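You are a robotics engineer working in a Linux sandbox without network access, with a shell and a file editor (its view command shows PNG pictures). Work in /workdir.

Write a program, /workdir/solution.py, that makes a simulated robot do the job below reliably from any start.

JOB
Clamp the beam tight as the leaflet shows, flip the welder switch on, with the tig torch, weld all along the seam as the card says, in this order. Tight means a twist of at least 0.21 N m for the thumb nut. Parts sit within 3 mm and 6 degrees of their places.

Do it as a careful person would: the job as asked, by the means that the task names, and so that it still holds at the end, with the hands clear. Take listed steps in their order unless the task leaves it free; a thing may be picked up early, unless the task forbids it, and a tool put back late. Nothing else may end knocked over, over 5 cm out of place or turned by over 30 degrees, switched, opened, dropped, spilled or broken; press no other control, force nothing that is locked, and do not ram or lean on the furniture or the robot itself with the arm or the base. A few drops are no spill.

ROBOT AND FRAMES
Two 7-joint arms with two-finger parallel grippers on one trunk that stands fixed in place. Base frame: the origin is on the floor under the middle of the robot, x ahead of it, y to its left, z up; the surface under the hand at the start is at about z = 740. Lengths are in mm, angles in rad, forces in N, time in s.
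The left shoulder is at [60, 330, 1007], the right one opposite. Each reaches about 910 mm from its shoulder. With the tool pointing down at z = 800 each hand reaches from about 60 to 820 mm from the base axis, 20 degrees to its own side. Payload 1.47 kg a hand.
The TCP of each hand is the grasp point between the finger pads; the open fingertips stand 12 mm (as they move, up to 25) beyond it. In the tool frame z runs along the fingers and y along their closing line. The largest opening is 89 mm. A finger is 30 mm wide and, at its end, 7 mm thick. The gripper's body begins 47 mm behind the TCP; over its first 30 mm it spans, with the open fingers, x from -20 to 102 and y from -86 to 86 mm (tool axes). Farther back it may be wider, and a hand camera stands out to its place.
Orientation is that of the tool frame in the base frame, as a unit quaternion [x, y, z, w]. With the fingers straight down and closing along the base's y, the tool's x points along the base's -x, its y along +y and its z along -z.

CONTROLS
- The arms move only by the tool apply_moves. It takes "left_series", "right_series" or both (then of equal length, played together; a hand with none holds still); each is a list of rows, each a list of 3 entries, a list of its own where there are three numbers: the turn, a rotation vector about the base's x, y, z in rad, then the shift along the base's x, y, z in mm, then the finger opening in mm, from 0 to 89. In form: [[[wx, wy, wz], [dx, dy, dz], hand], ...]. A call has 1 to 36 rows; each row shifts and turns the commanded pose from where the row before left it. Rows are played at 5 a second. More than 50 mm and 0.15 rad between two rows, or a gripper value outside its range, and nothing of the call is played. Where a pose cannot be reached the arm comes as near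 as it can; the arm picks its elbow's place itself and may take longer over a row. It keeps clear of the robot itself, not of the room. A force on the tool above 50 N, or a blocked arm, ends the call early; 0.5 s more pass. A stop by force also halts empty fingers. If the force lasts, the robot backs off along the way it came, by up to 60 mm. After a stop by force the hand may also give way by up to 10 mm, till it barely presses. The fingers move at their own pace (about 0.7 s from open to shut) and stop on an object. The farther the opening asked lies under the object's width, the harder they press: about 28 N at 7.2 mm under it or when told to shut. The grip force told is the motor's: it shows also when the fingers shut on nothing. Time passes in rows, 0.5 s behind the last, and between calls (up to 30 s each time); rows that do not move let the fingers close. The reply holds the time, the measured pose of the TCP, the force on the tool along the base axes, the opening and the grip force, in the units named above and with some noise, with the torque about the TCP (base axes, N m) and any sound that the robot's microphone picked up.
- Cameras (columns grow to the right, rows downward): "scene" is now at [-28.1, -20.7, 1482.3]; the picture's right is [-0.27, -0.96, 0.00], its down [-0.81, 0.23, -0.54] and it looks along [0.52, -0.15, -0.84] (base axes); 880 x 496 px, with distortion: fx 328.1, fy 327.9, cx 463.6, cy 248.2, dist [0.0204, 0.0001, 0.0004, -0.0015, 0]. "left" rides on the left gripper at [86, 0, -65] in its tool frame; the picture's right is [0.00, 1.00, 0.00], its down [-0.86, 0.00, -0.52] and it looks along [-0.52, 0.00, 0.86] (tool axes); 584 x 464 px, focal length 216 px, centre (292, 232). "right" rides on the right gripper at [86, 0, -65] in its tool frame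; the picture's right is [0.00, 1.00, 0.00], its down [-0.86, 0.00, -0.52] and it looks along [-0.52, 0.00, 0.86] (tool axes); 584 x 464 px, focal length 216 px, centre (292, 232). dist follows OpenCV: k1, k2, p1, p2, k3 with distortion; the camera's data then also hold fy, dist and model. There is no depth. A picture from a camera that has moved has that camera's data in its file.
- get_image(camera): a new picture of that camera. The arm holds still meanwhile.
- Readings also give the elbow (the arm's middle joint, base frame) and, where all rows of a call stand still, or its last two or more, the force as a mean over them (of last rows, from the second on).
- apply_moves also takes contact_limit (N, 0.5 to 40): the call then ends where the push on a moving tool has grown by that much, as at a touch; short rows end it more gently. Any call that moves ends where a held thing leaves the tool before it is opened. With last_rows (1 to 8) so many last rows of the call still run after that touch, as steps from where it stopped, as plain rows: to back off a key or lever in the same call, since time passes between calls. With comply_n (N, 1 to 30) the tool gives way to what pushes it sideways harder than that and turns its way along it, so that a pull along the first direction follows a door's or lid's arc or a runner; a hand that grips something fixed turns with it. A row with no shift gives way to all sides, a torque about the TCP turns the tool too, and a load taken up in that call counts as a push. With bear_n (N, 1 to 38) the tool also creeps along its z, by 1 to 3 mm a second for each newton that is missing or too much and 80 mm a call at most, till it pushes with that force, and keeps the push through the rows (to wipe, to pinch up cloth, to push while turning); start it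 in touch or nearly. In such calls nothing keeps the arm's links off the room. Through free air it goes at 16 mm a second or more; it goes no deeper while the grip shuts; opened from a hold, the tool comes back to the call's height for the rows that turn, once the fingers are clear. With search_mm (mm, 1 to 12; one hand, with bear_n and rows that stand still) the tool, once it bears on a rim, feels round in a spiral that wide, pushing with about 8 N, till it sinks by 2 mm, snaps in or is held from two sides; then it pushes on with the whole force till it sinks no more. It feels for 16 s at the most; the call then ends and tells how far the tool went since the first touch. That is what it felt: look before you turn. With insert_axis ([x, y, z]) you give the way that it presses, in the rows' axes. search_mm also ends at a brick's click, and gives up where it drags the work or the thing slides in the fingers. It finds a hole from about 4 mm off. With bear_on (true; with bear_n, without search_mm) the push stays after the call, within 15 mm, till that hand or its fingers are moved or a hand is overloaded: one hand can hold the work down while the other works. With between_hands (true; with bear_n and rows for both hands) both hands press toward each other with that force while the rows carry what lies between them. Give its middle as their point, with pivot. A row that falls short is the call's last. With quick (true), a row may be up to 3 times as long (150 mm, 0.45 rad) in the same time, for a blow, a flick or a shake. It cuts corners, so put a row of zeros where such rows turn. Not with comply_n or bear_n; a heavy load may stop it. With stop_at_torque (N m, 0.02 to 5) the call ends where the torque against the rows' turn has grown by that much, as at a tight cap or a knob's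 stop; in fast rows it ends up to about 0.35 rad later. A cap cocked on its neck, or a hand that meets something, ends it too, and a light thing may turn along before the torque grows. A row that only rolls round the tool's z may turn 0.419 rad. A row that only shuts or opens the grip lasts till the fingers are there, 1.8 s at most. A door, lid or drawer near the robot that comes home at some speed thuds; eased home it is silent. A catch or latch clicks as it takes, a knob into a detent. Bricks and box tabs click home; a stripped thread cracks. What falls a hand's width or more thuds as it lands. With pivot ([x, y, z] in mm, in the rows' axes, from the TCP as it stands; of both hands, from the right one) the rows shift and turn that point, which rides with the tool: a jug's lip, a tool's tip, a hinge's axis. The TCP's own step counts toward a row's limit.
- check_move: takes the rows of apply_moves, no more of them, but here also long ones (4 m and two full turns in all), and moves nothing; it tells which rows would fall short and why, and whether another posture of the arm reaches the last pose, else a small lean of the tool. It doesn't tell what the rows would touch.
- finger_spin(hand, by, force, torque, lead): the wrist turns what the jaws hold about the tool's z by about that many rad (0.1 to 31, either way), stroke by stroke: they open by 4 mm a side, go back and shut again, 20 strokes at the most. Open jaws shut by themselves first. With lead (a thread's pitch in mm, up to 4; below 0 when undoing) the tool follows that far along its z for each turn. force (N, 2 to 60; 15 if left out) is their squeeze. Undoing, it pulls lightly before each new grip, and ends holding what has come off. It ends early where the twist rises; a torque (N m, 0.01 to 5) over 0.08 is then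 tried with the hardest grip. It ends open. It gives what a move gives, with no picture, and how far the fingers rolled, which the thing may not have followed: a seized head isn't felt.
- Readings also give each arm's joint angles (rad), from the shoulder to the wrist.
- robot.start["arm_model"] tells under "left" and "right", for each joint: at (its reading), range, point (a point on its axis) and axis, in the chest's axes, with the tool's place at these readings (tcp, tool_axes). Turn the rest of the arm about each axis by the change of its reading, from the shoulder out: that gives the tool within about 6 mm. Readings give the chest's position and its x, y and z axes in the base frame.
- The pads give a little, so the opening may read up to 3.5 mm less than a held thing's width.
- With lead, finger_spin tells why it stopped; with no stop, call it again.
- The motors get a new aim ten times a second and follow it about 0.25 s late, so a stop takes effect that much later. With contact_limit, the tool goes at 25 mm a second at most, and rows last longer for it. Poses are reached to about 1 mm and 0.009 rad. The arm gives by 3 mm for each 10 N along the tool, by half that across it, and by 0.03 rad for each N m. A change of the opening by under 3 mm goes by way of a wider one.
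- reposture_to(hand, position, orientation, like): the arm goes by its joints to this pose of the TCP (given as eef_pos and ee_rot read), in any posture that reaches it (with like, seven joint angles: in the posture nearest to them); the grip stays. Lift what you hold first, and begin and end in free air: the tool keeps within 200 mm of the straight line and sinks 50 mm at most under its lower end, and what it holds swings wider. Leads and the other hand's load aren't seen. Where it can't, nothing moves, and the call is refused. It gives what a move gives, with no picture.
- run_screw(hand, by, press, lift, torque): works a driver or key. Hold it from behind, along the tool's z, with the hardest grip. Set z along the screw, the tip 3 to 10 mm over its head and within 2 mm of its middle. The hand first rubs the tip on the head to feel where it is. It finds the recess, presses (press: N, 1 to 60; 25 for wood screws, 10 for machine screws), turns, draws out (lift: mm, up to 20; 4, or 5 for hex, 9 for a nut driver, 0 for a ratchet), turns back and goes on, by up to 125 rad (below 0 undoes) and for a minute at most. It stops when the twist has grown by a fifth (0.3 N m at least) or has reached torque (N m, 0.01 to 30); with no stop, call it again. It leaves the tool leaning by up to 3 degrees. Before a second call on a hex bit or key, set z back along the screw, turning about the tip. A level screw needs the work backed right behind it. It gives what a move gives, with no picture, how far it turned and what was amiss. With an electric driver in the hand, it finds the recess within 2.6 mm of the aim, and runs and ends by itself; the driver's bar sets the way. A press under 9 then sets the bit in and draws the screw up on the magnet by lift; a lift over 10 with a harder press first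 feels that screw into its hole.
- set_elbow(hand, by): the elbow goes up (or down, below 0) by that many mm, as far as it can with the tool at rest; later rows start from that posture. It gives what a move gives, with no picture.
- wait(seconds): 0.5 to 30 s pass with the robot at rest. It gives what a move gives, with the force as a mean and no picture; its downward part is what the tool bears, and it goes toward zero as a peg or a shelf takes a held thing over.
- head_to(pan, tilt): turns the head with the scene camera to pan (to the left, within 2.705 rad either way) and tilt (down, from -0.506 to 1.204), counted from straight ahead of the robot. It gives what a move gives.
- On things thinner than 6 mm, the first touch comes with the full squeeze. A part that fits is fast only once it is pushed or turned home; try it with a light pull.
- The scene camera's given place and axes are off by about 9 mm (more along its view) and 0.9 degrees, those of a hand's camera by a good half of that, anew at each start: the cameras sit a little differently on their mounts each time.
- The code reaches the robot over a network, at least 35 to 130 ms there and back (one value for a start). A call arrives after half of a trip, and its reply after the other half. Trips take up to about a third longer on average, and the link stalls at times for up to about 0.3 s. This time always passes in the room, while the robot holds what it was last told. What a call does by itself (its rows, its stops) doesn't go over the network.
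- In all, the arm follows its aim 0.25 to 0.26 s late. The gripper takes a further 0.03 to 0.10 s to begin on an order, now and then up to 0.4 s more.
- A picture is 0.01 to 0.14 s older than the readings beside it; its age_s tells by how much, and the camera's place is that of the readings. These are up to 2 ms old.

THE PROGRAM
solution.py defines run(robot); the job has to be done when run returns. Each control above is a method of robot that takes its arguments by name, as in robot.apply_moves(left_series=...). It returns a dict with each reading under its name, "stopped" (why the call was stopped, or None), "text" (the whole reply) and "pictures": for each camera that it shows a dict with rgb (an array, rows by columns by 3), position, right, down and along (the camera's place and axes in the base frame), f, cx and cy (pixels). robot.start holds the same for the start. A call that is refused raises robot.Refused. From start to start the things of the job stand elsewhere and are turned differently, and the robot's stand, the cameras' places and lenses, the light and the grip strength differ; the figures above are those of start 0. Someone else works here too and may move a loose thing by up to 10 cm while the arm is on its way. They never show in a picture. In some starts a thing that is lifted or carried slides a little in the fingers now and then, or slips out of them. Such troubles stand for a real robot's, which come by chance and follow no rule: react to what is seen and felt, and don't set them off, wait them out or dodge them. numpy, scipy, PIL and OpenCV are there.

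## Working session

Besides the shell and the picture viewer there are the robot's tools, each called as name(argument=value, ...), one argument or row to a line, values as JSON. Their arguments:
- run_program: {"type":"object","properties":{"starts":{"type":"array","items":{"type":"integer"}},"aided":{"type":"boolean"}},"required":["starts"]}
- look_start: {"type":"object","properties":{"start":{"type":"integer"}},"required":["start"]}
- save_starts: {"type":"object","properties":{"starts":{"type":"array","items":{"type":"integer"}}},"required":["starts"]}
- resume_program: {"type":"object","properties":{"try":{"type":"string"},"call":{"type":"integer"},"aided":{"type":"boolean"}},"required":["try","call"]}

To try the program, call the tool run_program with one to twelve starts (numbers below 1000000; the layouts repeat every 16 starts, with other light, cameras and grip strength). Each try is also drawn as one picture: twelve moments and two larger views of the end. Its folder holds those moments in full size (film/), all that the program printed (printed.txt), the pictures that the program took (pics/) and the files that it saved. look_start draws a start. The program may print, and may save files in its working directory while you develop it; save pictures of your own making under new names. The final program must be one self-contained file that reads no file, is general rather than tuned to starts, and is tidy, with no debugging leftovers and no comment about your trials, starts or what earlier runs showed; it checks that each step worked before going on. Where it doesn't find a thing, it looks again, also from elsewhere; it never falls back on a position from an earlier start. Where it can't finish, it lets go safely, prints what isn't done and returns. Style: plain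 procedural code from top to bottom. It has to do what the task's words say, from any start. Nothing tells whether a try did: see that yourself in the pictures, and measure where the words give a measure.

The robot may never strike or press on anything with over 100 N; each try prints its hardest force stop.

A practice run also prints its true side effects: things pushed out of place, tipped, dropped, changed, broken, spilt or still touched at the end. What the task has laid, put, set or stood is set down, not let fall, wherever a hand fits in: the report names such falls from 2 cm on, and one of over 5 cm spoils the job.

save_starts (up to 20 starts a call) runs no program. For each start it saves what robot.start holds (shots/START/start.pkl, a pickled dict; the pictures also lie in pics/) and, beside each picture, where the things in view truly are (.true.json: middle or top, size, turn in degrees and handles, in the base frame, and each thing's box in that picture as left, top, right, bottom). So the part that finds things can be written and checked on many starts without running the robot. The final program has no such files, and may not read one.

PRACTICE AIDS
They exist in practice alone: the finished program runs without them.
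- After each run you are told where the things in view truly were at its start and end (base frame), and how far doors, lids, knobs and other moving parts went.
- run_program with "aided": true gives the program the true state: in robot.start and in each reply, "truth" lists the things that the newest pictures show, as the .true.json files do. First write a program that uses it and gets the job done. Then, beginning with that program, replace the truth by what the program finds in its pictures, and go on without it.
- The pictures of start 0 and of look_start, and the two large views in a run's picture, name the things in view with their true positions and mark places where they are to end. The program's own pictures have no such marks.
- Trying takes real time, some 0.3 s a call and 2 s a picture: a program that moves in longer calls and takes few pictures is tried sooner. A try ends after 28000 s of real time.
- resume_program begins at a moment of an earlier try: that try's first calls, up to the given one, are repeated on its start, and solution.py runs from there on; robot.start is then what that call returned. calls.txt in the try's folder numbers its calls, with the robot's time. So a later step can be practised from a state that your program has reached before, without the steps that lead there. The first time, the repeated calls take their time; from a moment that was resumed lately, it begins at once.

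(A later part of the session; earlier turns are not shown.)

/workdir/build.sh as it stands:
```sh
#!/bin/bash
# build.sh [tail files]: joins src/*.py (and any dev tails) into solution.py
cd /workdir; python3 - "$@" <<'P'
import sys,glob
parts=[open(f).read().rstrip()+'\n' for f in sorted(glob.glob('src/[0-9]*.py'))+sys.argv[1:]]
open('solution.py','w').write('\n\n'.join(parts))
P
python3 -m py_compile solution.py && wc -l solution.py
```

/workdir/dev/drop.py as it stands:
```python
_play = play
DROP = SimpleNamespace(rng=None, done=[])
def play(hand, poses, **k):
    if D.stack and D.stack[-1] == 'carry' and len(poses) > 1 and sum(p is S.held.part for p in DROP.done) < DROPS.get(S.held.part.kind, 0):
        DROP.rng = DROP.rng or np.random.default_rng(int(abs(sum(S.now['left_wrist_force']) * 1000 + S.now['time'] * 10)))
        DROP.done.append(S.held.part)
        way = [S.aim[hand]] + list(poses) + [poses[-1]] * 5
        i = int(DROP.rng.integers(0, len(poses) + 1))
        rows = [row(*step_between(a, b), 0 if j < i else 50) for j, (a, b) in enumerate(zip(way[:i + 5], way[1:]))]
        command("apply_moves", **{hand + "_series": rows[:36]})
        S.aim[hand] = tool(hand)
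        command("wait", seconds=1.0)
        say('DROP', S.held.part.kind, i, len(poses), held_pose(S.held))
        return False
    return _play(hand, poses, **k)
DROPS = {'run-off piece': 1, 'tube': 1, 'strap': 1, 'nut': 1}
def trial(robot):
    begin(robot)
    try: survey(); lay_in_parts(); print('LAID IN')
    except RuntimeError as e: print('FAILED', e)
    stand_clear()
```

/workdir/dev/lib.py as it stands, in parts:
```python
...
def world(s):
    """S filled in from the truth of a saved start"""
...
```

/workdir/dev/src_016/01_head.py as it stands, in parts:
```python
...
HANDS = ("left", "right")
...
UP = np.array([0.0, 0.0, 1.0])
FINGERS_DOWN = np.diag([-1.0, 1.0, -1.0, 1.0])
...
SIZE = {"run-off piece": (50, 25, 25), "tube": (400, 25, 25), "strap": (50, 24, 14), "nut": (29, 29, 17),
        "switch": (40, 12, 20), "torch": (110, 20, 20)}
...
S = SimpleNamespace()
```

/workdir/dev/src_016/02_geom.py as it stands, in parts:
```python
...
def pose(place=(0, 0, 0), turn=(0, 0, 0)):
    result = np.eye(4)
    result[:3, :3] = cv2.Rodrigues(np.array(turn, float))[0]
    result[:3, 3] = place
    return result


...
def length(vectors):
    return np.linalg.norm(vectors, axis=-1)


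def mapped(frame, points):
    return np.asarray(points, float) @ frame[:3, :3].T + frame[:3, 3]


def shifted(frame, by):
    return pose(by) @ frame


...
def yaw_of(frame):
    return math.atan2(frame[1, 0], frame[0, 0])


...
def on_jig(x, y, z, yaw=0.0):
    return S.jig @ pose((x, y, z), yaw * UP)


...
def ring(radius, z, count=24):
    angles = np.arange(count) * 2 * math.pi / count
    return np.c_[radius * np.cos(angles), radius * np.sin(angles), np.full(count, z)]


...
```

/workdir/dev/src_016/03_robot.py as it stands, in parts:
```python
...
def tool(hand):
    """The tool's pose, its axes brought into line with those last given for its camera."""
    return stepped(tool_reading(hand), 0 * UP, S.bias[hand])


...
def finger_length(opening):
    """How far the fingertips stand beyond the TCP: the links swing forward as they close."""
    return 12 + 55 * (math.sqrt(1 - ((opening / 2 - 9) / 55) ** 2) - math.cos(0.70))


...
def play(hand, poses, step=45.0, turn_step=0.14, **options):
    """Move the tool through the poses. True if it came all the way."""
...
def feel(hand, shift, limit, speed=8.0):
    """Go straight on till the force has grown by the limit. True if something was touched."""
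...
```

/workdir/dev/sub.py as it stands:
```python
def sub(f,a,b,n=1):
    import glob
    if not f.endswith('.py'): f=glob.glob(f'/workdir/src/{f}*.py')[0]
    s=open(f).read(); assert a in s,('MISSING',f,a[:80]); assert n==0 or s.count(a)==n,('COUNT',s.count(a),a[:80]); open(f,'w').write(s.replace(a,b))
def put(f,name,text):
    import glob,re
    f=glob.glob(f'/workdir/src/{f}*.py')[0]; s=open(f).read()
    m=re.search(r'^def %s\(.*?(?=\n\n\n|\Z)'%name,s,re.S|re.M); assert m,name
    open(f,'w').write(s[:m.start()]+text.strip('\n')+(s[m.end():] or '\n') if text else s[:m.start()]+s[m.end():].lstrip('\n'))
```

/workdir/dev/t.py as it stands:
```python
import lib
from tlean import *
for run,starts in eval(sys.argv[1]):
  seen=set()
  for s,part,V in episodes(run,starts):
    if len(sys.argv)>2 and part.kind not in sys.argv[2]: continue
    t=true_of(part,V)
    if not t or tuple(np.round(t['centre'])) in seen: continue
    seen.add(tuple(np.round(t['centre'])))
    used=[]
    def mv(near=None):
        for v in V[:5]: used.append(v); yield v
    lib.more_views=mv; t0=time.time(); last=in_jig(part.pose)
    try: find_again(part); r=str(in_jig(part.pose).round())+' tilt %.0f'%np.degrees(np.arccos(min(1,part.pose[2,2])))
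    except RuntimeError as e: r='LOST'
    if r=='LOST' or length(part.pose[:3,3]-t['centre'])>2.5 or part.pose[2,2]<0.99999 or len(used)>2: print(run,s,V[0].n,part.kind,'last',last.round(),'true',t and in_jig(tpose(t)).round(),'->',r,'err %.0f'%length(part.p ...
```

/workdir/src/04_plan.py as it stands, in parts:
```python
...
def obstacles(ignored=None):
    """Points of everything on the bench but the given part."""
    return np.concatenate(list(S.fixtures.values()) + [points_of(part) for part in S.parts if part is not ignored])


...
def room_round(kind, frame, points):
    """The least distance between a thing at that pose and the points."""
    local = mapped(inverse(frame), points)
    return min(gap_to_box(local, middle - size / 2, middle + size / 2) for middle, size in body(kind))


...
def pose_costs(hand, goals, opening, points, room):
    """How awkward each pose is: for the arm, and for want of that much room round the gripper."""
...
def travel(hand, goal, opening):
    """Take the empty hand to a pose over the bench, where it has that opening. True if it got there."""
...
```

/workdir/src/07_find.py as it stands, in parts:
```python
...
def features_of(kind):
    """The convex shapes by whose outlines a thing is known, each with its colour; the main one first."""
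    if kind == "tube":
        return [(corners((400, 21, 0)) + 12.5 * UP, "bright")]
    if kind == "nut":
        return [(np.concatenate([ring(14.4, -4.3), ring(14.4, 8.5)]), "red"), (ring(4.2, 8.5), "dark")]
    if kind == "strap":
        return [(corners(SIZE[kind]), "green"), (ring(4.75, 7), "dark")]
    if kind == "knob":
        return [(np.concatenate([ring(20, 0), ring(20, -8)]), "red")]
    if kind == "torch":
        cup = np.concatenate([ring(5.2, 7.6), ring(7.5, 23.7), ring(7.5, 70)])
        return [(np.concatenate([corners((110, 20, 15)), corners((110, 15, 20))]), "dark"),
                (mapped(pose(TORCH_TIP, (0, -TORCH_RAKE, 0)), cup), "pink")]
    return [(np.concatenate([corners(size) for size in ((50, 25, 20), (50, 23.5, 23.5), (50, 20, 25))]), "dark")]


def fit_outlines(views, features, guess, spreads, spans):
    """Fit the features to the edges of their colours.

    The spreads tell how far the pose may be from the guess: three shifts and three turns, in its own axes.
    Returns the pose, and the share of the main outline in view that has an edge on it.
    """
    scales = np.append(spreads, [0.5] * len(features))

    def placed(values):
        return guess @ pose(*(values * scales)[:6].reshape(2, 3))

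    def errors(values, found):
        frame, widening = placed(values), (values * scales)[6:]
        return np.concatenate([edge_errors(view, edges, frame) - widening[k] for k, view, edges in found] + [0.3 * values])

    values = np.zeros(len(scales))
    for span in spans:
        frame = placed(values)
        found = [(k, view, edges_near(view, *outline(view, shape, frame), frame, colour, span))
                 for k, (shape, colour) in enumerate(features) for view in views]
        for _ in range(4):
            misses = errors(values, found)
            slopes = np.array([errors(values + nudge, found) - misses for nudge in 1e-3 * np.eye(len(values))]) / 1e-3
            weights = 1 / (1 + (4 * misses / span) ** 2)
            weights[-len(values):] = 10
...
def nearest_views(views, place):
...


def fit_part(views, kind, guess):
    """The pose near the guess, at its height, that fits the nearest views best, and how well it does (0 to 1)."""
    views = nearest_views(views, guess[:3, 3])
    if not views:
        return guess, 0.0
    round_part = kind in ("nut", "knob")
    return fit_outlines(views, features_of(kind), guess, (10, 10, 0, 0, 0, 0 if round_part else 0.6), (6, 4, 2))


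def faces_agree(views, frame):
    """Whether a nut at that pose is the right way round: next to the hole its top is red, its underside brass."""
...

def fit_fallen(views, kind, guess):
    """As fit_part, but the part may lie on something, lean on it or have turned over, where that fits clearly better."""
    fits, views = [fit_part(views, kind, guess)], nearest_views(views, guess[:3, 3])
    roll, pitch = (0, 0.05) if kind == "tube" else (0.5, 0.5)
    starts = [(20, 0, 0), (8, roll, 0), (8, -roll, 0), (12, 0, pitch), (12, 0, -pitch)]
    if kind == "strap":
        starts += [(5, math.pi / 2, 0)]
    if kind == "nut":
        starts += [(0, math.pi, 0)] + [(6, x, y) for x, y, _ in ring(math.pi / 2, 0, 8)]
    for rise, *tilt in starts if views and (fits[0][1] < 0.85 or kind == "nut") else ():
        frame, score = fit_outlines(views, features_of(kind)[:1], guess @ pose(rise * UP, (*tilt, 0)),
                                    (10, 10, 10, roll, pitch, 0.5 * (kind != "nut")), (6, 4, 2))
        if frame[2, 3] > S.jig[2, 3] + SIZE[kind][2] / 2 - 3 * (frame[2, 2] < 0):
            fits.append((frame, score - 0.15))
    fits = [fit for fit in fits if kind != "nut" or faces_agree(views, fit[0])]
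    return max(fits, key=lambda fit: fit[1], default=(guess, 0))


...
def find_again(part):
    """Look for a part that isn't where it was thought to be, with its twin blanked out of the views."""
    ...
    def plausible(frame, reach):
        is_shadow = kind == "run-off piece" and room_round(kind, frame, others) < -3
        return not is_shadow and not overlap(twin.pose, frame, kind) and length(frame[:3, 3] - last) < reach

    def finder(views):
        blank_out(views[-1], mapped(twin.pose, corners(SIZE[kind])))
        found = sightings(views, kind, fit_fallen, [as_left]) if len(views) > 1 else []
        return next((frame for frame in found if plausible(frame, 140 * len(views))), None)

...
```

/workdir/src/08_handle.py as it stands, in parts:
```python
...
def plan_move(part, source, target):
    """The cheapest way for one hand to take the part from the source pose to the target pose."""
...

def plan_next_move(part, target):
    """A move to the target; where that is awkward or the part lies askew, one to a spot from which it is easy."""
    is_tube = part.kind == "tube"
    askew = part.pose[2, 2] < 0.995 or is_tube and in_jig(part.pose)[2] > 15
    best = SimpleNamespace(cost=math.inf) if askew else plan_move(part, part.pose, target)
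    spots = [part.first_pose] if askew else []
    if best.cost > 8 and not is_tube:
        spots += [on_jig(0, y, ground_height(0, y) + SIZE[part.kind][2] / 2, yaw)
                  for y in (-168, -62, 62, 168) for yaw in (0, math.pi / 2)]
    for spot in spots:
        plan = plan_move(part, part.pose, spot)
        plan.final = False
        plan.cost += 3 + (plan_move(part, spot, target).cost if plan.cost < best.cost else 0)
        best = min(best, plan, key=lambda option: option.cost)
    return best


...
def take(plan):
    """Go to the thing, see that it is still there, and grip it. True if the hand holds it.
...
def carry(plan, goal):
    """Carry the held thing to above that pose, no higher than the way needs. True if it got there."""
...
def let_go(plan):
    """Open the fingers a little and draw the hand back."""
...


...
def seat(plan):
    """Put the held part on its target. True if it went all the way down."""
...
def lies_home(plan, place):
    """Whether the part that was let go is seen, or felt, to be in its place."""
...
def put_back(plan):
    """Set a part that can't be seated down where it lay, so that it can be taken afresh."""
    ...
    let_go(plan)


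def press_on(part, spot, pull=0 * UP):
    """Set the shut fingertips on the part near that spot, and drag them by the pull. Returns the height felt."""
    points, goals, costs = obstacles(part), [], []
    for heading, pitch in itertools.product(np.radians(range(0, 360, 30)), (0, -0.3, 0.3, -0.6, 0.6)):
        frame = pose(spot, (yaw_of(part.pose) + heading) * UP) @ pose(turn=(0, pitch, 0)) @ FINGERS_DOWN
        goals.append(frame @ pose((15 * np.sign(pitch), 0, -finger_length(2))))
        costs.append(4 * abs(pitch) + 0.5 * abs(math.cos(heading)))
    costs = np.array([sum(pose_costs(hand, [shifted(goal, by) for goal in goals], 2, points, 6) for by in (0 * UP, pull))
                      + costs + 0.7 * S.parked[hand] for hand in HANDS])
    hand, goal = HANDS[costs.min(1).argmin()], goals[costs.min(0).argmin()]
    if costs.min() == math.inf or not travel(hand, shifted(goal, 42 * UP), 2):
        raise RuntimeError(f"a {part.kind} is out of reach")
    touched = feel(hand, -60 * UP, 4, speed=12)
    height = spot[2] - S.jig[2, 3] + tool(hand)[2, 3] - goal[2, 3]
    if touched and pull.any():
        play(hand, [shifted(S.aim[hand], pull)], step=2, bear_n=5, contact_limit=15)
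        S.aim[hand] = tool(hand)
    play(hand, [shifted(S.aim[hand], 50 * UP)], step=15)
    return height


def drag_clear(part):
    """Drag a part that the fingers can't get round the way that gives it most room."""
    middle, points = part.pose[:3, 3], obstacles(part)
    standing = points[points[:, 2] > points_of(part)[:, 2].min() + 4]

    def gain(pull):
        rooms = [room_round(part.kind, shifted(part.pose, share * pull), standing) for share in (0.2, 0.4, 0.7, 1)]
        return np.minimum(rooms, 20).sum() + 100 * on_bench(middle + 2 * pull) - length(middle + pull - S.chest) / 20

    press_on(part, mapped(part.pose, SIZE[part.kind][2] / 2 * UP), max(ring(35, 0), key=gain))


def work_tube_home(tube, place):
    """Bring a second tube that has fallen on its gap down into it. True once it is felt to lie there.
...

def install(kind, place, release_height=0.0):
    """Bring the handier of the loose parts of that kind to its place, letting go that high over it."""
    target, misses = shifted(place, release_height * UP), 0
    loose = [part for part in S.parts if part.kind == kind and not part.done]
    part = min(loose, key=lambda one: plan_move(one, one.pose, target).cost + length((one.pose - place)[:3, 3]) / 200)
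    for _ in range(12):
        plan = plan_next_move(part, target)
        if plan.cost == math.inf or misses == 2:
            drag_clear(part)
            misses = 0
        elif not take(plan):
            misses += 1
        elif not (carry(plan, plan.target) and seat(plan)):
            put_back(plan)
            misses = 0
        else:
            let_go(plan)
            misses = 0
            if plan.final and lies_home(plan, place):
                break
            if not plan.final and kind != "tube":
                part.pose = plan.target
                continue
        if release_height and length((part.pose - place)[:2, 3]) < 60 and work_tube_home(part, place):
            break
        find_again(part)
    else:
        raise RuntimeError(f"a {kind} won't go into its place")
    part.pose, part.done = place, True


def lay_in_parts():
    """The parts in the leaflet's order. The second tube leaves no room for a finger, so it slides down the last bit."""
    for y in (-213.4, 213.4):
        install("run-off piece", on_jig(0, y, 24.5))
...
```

```bash
cd /workdir/dev; python3 - <<'E'
from sub import *
put('08','press_on','''
def poise(part, spot, stroke):
    """Bring shut fingertips to 42 mm over a spot from which they can make that stroke. Returns the hand."""
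    points, goals, costs = obstacles(part), [], []
    for heading, pitch in itertools.product(np.radians(range(0, 360, 30)), (0, -0.3, 0.3, -0.6, 0.6)):
        frame = pose(spot, (yaw_of(part.pose) + heading) * UP) @ pose(turn=(0, pitch, 0)) @ FINGERS_DOWN
        goals.append(frame @ pose((15 * np.sign(pitch), 0, -finger_length(2))))
        costs.append(4 * abs(pitch) + 0.5 * abs(math.cos(heading)))
    costs = np.array([pose_costs(hand, goals, 2, points, 6) + pose_costs(hand, pose(stroke) @ goals, 2, points, 6)
                      + costs + 0.7 * S.parked[hand] for hand in HANDS])
    hand, goal = HANDS[costs.min(1).argmin()], goals[costs.min(0).argmin()]
    return hand if costs.min() < math.inf and travel(hand, shifted(goal, 42 * UP), 2) else None


def press_on(part, spot, pull=0 * UP):
    """Set the shut fingertips on the part near that spot, and drag them by the pull. Returns the height felt."""
    hand = poise(part, spot, pull)
    if not hand:
        raise RuntimeError(f"a {part.kind} is out of reach")
    above = tool(hand)[2, 3]
    touched = feel(hand, -60 * UP, 4, speed=12)
    height = spot[2] - S.jig[2, 3] + 42 + tool(hand)[2, 3] - above
    if touched and pull.any():
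        play(hand, [shifted(S.aim[hand], pull)], step=2, bear_n=5, contact_limit=15)
        S.aim[hand] = tool(hand)
    play(hand, [shifted(S.aim[hand], 50 * UP)], step=15)
    return height


def topple(part):
    """Nudge a part that stands on its edge near its top, so that it tips onto its underside."""
    way = -part.pose[:3, 2] * [1, 1, 0] / length(part.pose[:2, 2])
    stroke = 42 * way + 8 * UP
    hand = poise(part, part.pose[:3, 3] - 28 * way + 4 * UP, stroke)
    if hand:
        if not feel(hand, -42 * UP, 4, speed=20):
            feel(hand, stroke, 8, speed=20)
        play(hand, [shifted(S.aim[hand], 50 * UP)], step=15)
''')
sub('08','''    press_on(part, mapped(part.pose, SIZE[part.kind][2] / 2 * UP), max(ring(35, 0), key=gain))''',
'''    press_on(part, middle + min(SIZE[part.kind][1:]) / 2 * UP, max(ring(35, 0), key=gain))''')
sub('08','''def plan_next_move(part, target):
    """A move to the target; where that is awkward or the part lies askew, one to a spot from which it is easy."""
''','''def plan_upending(nut):
    """A move that takes a nut which lies upside down and stands it on its rim where it first lay."""
    rims = [pose(nut.first_pose[:3, 3] + 12 * UP, tilt) for tilt in ring(1.48, 0, 6)]
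    best = min((plan_move(nut, pose(nut.pose[:3, 3]), rim) for rim in rims), key=lambda plan: plan.cost)
    best.final = False
    return best


def plan_next_move(part, target):
    """A move to the target; where that is awkward or the part lies askew, one to a spot from which it is easy."""
    if part.kind == "nut" and part.pose[2, 2] < 0:
        return plan_upending(part)
''')
put('08','install','''
def install(kind, place, release_height=0.0):
    """Bring the handier of the loose parts of that kind to its place, letting go that high over it."""
    target, misses = shifted(place, release_height * UP), 0
    loose = [part for part in S.parts if part.kind == kind and not part.done]
    part = min(loose, key=lambda one: plan_move(one, one.pose, target).cost + length((one.pose - place)[:3, 3]) / 200)
    for _ in range(12):
        plan = plan_next_move(part, target) if abs(part.pose[2, 2]) > 0.6 else None
        if misses == 2 or plan and plan.cost == math.inf:
            drag_clear(part)
            misses = 0
        elif not plan:
            topple(part)
            misses += 1
        elif not take(plan):
            misses += 1
        elif not (carry(plan, plan.target) and seat(plan)):
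            put_back(plan)
            misses = 0
        else:
            let_go(plan)
            misses = 0
            if plan.final and lies_home(plan, place):
                break
            if not plan.final and kind != "tube" and plan.target[2, 2] > 0.9:
                part.pose = plan.target
                continue
        if release_height and length((part.pose - place)[:2, 3]) < 60 and work_tube_home(part, place):
            break
        find_again(part)
    else:
        raise RuntimeError(f"a {kind} won't go into its place")
    part.pose, part.done = place, True
''')
sub('07','''    fits = [fit for fit in fits if kind != "nut" or faces_agree(views, fit[0])]
    return max(''','''    if kind == "nut":
        fits = [(frame, score + 0.2) for frame, score in fits if faces_agree(views, frame)]
    return max(''')
sub('07','''        is_shadow = kind == "run-off piece" and room_round(kind, frame, others) < -3
''','''        is_shadow = kind == "run-off piece" and room_round(kind, frame, others) < -3
''')
sub('07','plausible(frame, 140 * len(views))','plausible(frame, 200 if kind == "tube" else 140 * len(views))')
E
python3 t.py '[(15,[0,1,2,4,6,9,10,11]),(21,[0,1])]' nut,strap > /tmp/a.txt & python3 t.py '[(21,[2,3,4,5,6,7,9,10,11,13])]' nut,strap; wait; cat /tmp/a.txt
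```

```text
21 2 32 strap last [43.  1. 84.] true [80. 55. 16.] -> [81. 56. 15.] tilt 21 err 1 2 0.4s
21 2 41 strap last [-86. 107.  44.] true [-144.  222.   12.] -> [-144.  223.   12.] tilt 90 err 1 2 0.5s
21 2 48 strap last [-143.  225.   13.] true [-172.  203.   12.] -> [-171.  203.   20.] tilt 92 err 8 2 0.4s
21 2 55 strap last [-171.  206.   13.] true [-199.  197.   12.] -> [-198.  197.   21.] tilt 90 err 9 2 0.4s
21 2 61 strap last [-198.  200.   14.] true [-229.  189.   12.] -> [-228.  188.   21.] tilt 89 err 9 2 0.4s
21 3 40 nut last [43.  1. 83.] true [-34.  86.  26.] -> [-35.  88.  20.] tilt 0 err 6 2 0.5s
21 3 48 nut last [-34.  87.  26.] true [-48.  83.  26.] -> [-48.  84.  26.] tilt 87 err 1 2 0.4s
21 3 65 nut last [-76. 232.  47.] true [-99. 306.   8.] -> [-99. 306.   9.] tilt 174 err 1 2 0.5s
21 3 69 nut last [-39.  -1.  58.] true [-42.  -1.  60.] -> [-42.  -1.  62.] tilt 161 err 2 2 0.3s
21 3 73 nut last [-41.   0.  58.] true [-43.   0.  60.] -> [-43.  -0.  61.] tilt 163 err 1 2 0.3s
21 3 88 nut last [-100.  406.   45.] true [-52. 375.   8.] -> [-52. 375.  10.] tilt 177 err 2 2 0.5s
21 3 92 nut last [-39.  -0.  58.] true [-42.   0.  59.] -> [-42.  -0.  60.] tilt 170 err 1 2 0.3s
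21 3 101 nut last [-67. 177.  46.] true [-88. 312.   8.] -> [-88. 312.   8.] tilt 167 err 1 2 0.5s
21 4 30 strap last [42.  1. 84.] true [41. -0. 44.] -> [41. -0. 44.] tilt 1 err 0 2 0.4s
21 4 38 strap last [-41.   1.  83.] true [-17.   1.  37.] -> LOST err 52 5 2.4s
21 6 32 strap last [ 54. 115.  55.] true [ 69. 259.  12.] -> [ 69. 259.  11.] tilt 30 err 1 2 0.4s
21 6 50 nut last [ 19. 142.  56.] true [  6. 282.  14.] -> [  6. 283.  13.] tilt 83 err 2 2 0.3s
21 7 42 strap last [-55.  56.  78.] true [-83. 202.  16.] -> [-83. 201.  17.] tilt 20 err 1 2 0.4s
21 7 48 nut last [42. -0. 85.] true [41. 57. 20.] -> [42. 55. 21.] tilt 110 err 3 2 0.3s
21 7 61 nut last [44.  0. 60.] true [42. -0. 59.] -> [42.  0. 61.] tilt 164 err 2 2 0.3s
21 7 85 nut last [45.  0. 60.] true [42.  1. 59.] -> [42.  1. 61.] tilt 166 err 2 2 0.3s
21 7 94 nut last [43. -0. 59.] true [41. -0. 59.] -> [41. -0. 61.] tilt 167 err 2 2 0.3s
21 10 35 strap last [-44. 110.  55.] true [-35. 239.  24.] -> [-35. 238.  24.] tilt 29 err 1 2 0.4s
21 10 46 nut last [-43.   1.  84.] true [-28.  34.  26.] -> [-29.  33.  25.] tilt 90 err 2 2 0.3s
21 11 43 strap last [22. 53. 77.] true [-47. 165.  31.] -> [-45. 164.  34.] tilt 30 err 4 2 0.3s
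21 11 49 strap last [-41.  -0.  82.] true [-94.  92.  13.] -> [-95.  92.  13.] tilt 16 err 1 2 0.4s
21 11 55 nut last [41. -1. 85.] true [233. -86.  14.] -> [232. -85.  15.] tilt 20 err 1 2 0.2s
21 13 33 strap last [41. -1. 83.] true [115.  28.   7.] -> [115.  28.  11.] tilt 16 err 4 2 0.4s
21 13 36 strap last [116.  29.  62.] true [106.  37.   7.] -> [105.  36.  10.] tilt 6 err 3 2 0.4s
21 13 40 strap last [  0. -62.  44.] true [-21. -62.  37.] -> LOST err 22 5 1.9s
15 1 50 nut last [-41.  -0.  84.] true [-415.   -6. -732.] -> LOST err 898 5 1.0s
21 1 32 strap last [41. -0. 82.] true [40. 46. 19.] -> [39. 45. 22.] tilt 6 err 3 2 0.4s
21 1 40 strap last [39. 46. 24.] true [64. 66. 19.] -> [64. 66. 24.] tilt 12 err 6 2 0.4s
21 1 45 strap last [-42.   1.  83.] true [-18.  69.  32.] -> [-18.  69.  32.] tilt 34 err 0 2 0.5s
21 1 49 strap last [  0. -62.  44.] true [ -8. -62.  36.] -> [ -8. -62.  35.] tilt 50 err 1 2 0.4s
21 1 53 strap last [   0. -168.   44.] true [ -21. -168.   37.] -> LOST err 22 5 2.1s
```

```bash
cd /workdir/dev; python3 - <<'E'
from sub import *
put('07','fit_fallen','''
def ways_to_lie(kind):
    """How a fallen part may lie other than flat: each way's pose from the flat one, its spreads and a handicap."""
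    roll, pitch = (0, 0.05) if kind == "tube" else (0.5, 0.5)
    ways = [(pose(rise * UP, (*tilt, 0)), (10, 10, 10, roll, pitch, 0.5 * (kind != "nut")), 0.15)
            for rise, *tilt in ((20, 0, 0), (8, roll, 0), (8, -roll, 0), (12, 0, pitch), (12, 0, -pitch))]
    on_edge = pose((SIZE[kind][1] - SIZE[kind][2]) / 2 * UP, (math.pi / 2, 0, 0))
    for yaw in np.radians({"nut": range(0, 360, 45), "strap": [0]}.get(kind, [])):
        ways.append((pose(turn=yaw * UP) @ on_edge, (10, 0, 10, 0.1, 0.5, 0), 0.05))
    if kind == "nut":
        ways.append((pose(turn=(math.pi, 0, 0)), (10, 10, 0, 0, 0, 0), 0))
    return ways


def fit_fallen(views, kind, guess):
    """As fit_part, but the part may lie on something, lean on it or have turned over, where that fits better."""
    fits, views = [fit_part(views, kind, guess)], nearest_views(views, guess[:3, 3])
    for way, spreads, handicap in ways_to_lie(kind) if views and (fits[0][1] < 0.85 or kind == "nut") else ():
        frame, score = fit_outlines(views, features_of(kind)[:1], guess @ way, spreads)
        if frame[2, 3] > S.jig[2, 3] + SIZE[kind][2] / 2 - 0.5:
            fits.append((frame, score - handicap))
    if kind == "nut":
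        fits = [(frame, score + 0.2) for frame, score in fits if faces_agree(views, frame)]
    return max(fits, key=lambda fit: fit[1], default=(guess, 0))
''')
sub('07','def fit_outlines(views, features, guess, spreads, spans):','def fit_outlines(views, features, guess, spreads):')
sub('07','for span in spans:','for span in (6, 4, 2):')
sub('07','0 if round_part else 0.6), (6, 4, 2))','0 if round_part else 0.6))')
sub('07','''    """As fit_part, but the part may lie on something, lean on it or have turned over, where that fits better."""''','''    """As fit_part, but the part may lie on something, lean on it or have turned over, where that fits better.

    Less is asked of a nut's knurled outline, as long as its faces have the right colours.
    """''')
E
python3 t.py '[(15,[0,1,2,4,6,9,10,11]),(21,[0,1])]' nut,strap > /tmp/a.txt & python3 t.py '[(21,[2,3,4,5,6,7,9,10,11,13])]' nut,strap | grep -E "nut|^21 2 "; wait; grep nut /tmp/a.txt; cat tplan.py
```

```text
21 2 32 strap last [43.  1. 84.] true [80. 55. 16.] -> [81. 56. 15.] tilt 21 err 1 2 0.4s
21 2 41 strap last [-86. 107.  44.] true [-144.  222.   12.] -> [-144.  223.   12.] tilt 89 err 1 2 0.5s
21 2 48 strap last [-143.  225.   13.] true [-172.  203.   12.] -> [-172.  205.   12.] tilt 89 err 1 2 0.4s
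21 2 55 strap last [-171.  206.   13.] true [-199.  197.   12.] -> [-199.  199.   12.] tilt 93 err 2 2 0.3s
21 2 61 strap last [-198.  200.   14.] true [-229.  189.   12.] -> [-229.  190.   12.] tilt 93 err 1 2 0.4s
21 3 40 nut last [43.  1. 83.] true [-34.  86.  26.] -> [-34.  86.  26.] tilt 84 err 1 2 0.5s
21 3 48 nut last [-34.  87.  26.] true [-48.  83.  26.] -> [-48.  84.  26.] tilt 85 err 1 2 0.4s
21 3 65 nut last [-76. 232.  47.] true [-99. 306.   8.] -> [-99. 306.   8.] tilt 180 err 1 2 0.5s
21 3 69 nut last [-39.  -1.  58.] true [-42.  -1.  60.] -> [-42.  -1.  58.] tilt 180 err 2 2 0.3s
21 3 73 nut last [-41.   0.  58.] true [-43.   0.  60.] -> [-43.   1.  58.] tilt 180 err 2 2 0.3s
21 3 88 nut last [-100.  406.   45.] true [-52. 375.   8.] -> [-52. 375.   8.] tilt 180 err 1 2 0.5s
21 3 92 nut last [-39.  -0.  58.] true [-42.   0.  59.] -> [-42.   0.  58.] tilt 180 err 1 2 0.3s
21 3 101 nut last [-67. 177.  46.] true [-88. 312.   8.] -> [-88. 312.   8.] tilt 180 err 1 2 0.5s
21 6 50 nut last [ 19. 142.  56.] true [  6. 282.  14.] -> [  7. 282.  14.] tilt 84 err 1 2 0.3s
21 7 48 nut last [42. -0. 85.] true [41. 57. 20.] -> [41. 58. 20.] tilt 180 err 1 2 0.3s
21 7 61 nut last [44.  0. 60.] true [42. -0. 59.] -> [41.  0. 60.] tilt 180 err 1 2 0.3s
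21 7 85 nut last [45.  0. 60.] true [42.  1. 59.] -> [41.  1. 60.] tilt 180 err 1 2 0.3s
21 7 94 nut last [43. -0. 59.] true [41. -0. 59.] -> [41. -0. 59.] tilt 180 err 1 2 0.3s
21 10 46 nut last [-43.   1.  84.] true [-28.  34.  26.] -> [-28.  33.  26.] tilt 90 err 1 2 0.3s
21 11 55 nut last [41. -1. 85.] true [233. -86.  14.] -> [232. -85.  15.] tilt 20 err 1 2 0.2s
15 1 50 nut last [-41.  -0.  84.] true [-415.   -6. -732.] -> LOST err 898 5 1.0s
import lib
from lib import *
def install(kind,place,release_height=0.):
    target=shifted(place,release_height*UP); t=time.time()
    loose=[p for p in S.parts if p.kind==kind and not p.done]
    if not loose: print('   none',kind); return
    part=min(loose,key=lambda one: plan_move(one,one.pose,target).cost+length((one.pose-place)[:3,3])/200)
    for _ in range(3):
        try: p=plan_next_move(part,target)
        except RuntimeError as e: print('FAIL',e,end=' '); break
        pitch=np.degrees(np.arcsin(-p.grasp[0,2]))
        sk=np.degrees(wrapped(yaw_of(p.source)-yaw_of(part.pose),np.pi)) if kind!='nut' else 0; roll=np.degrees(np.arccos(p.target[2,2].clip(-1,1)))
        print('%s%s %.1f p%d'%(kind[:2],p.hand[0].upper(),p.cost,round(pitch))+(' x%d'%p.grasp[0,3] if kind=='tube' else '')+(' sk%d'%sk if abs(sk)>1 else '')+(' ro%d'%roll if roll>1 else '')+(' narrow' if p.opening-SIZE[kind][1]<20 else '')+('' if p.final else ' via%d'%in_jig(p.target)[1]),end=' | ')
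        S.parked={p.hand:False,OTHER[p.hand]:True}; part.pose=p.target
        if p.final: break
    part.pose=place; part.done=True
lib.install=install
for s in map(int,sys.argv[1:]):
    world(s); t=time.time(); print(s,end=': '); lay_in_parts(); print('%.0fs'%(time.time()-t))
```

```bash
cd /workdir/dev; cat > t2.py <<'E'
exec(open('tplan.py').read().split('for s in map')[0])
import io,contextlib
ob=lib.off_bench
for s in map(int,sys.argv[1:]):
    out=[]
    for f in (lambda g,o:True,ob):
        lib.off_bench=f; world(s); b=io.StringIO()
        for p in S.parts: p.first_pose=p.pose
        with contextlib.redirect_stdout(b): lay_in_parts()
        out.append(b.getvalue())
    nut=[p for p in S.parts if p.kind=='nut'][0]; up=[]
    for at in (nut.first_pose,on_jig(48,57,20.5),on_jig(-48,-57,20.5),on_jig(-120,100,8.5)):
        nut.pose=at@pose(turn=(np.pi,0,0)); up.append(plan_upending(nut).cost)
    print(s,'same' if out[0]==out[1] else '\n  '+out[0]+'\n  '+out[1],np.array(up),flush=True)
E
python3 t2.py 0 1 2 3 4 5 6 7 > /tmp/a.txt & python3 t2.py 8 9 10 11 12 13 14 15; wait; cat /tmp/a.txt
```

```text
8 same [ 2.45  6.45 10.03  2.56]
9 same [ 2.06 10.7  10.25  1.98]
10 same [ 2.19 10.38  6.13  2.08]
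11 same [ 2.44 10.65  8.79  2.44]
12 same [ 5.31 14.93 12.98  4.42]
13 same [ 2.04  9.89 10.22  1.97]
14 same [ 2.77  6.38 10.33  2.64]
15 same [ 2.85 10.53 11.38  3.05]
0 same [2.05 9.91 7.06 2.15]
1 same [ 2.62 10.76 10.15  2.62]
2 same [ 3.16 10.15  7.84  2.76]
3 same [ 2.68 11.56 10.9   2.69]
4 same [ 3.03 11.28  9.64  3.25]
5 same [ 2.   10.19  5.95  1.89]
6 same [ 6.41 12.06  8.98  4.44]
7 same [ 2.89 11.39  6.42  3.08]
```

```bash
cd /workdir; ./build.sh dev/log.py dev/drop.py
```

```text
1712 solution.py
```

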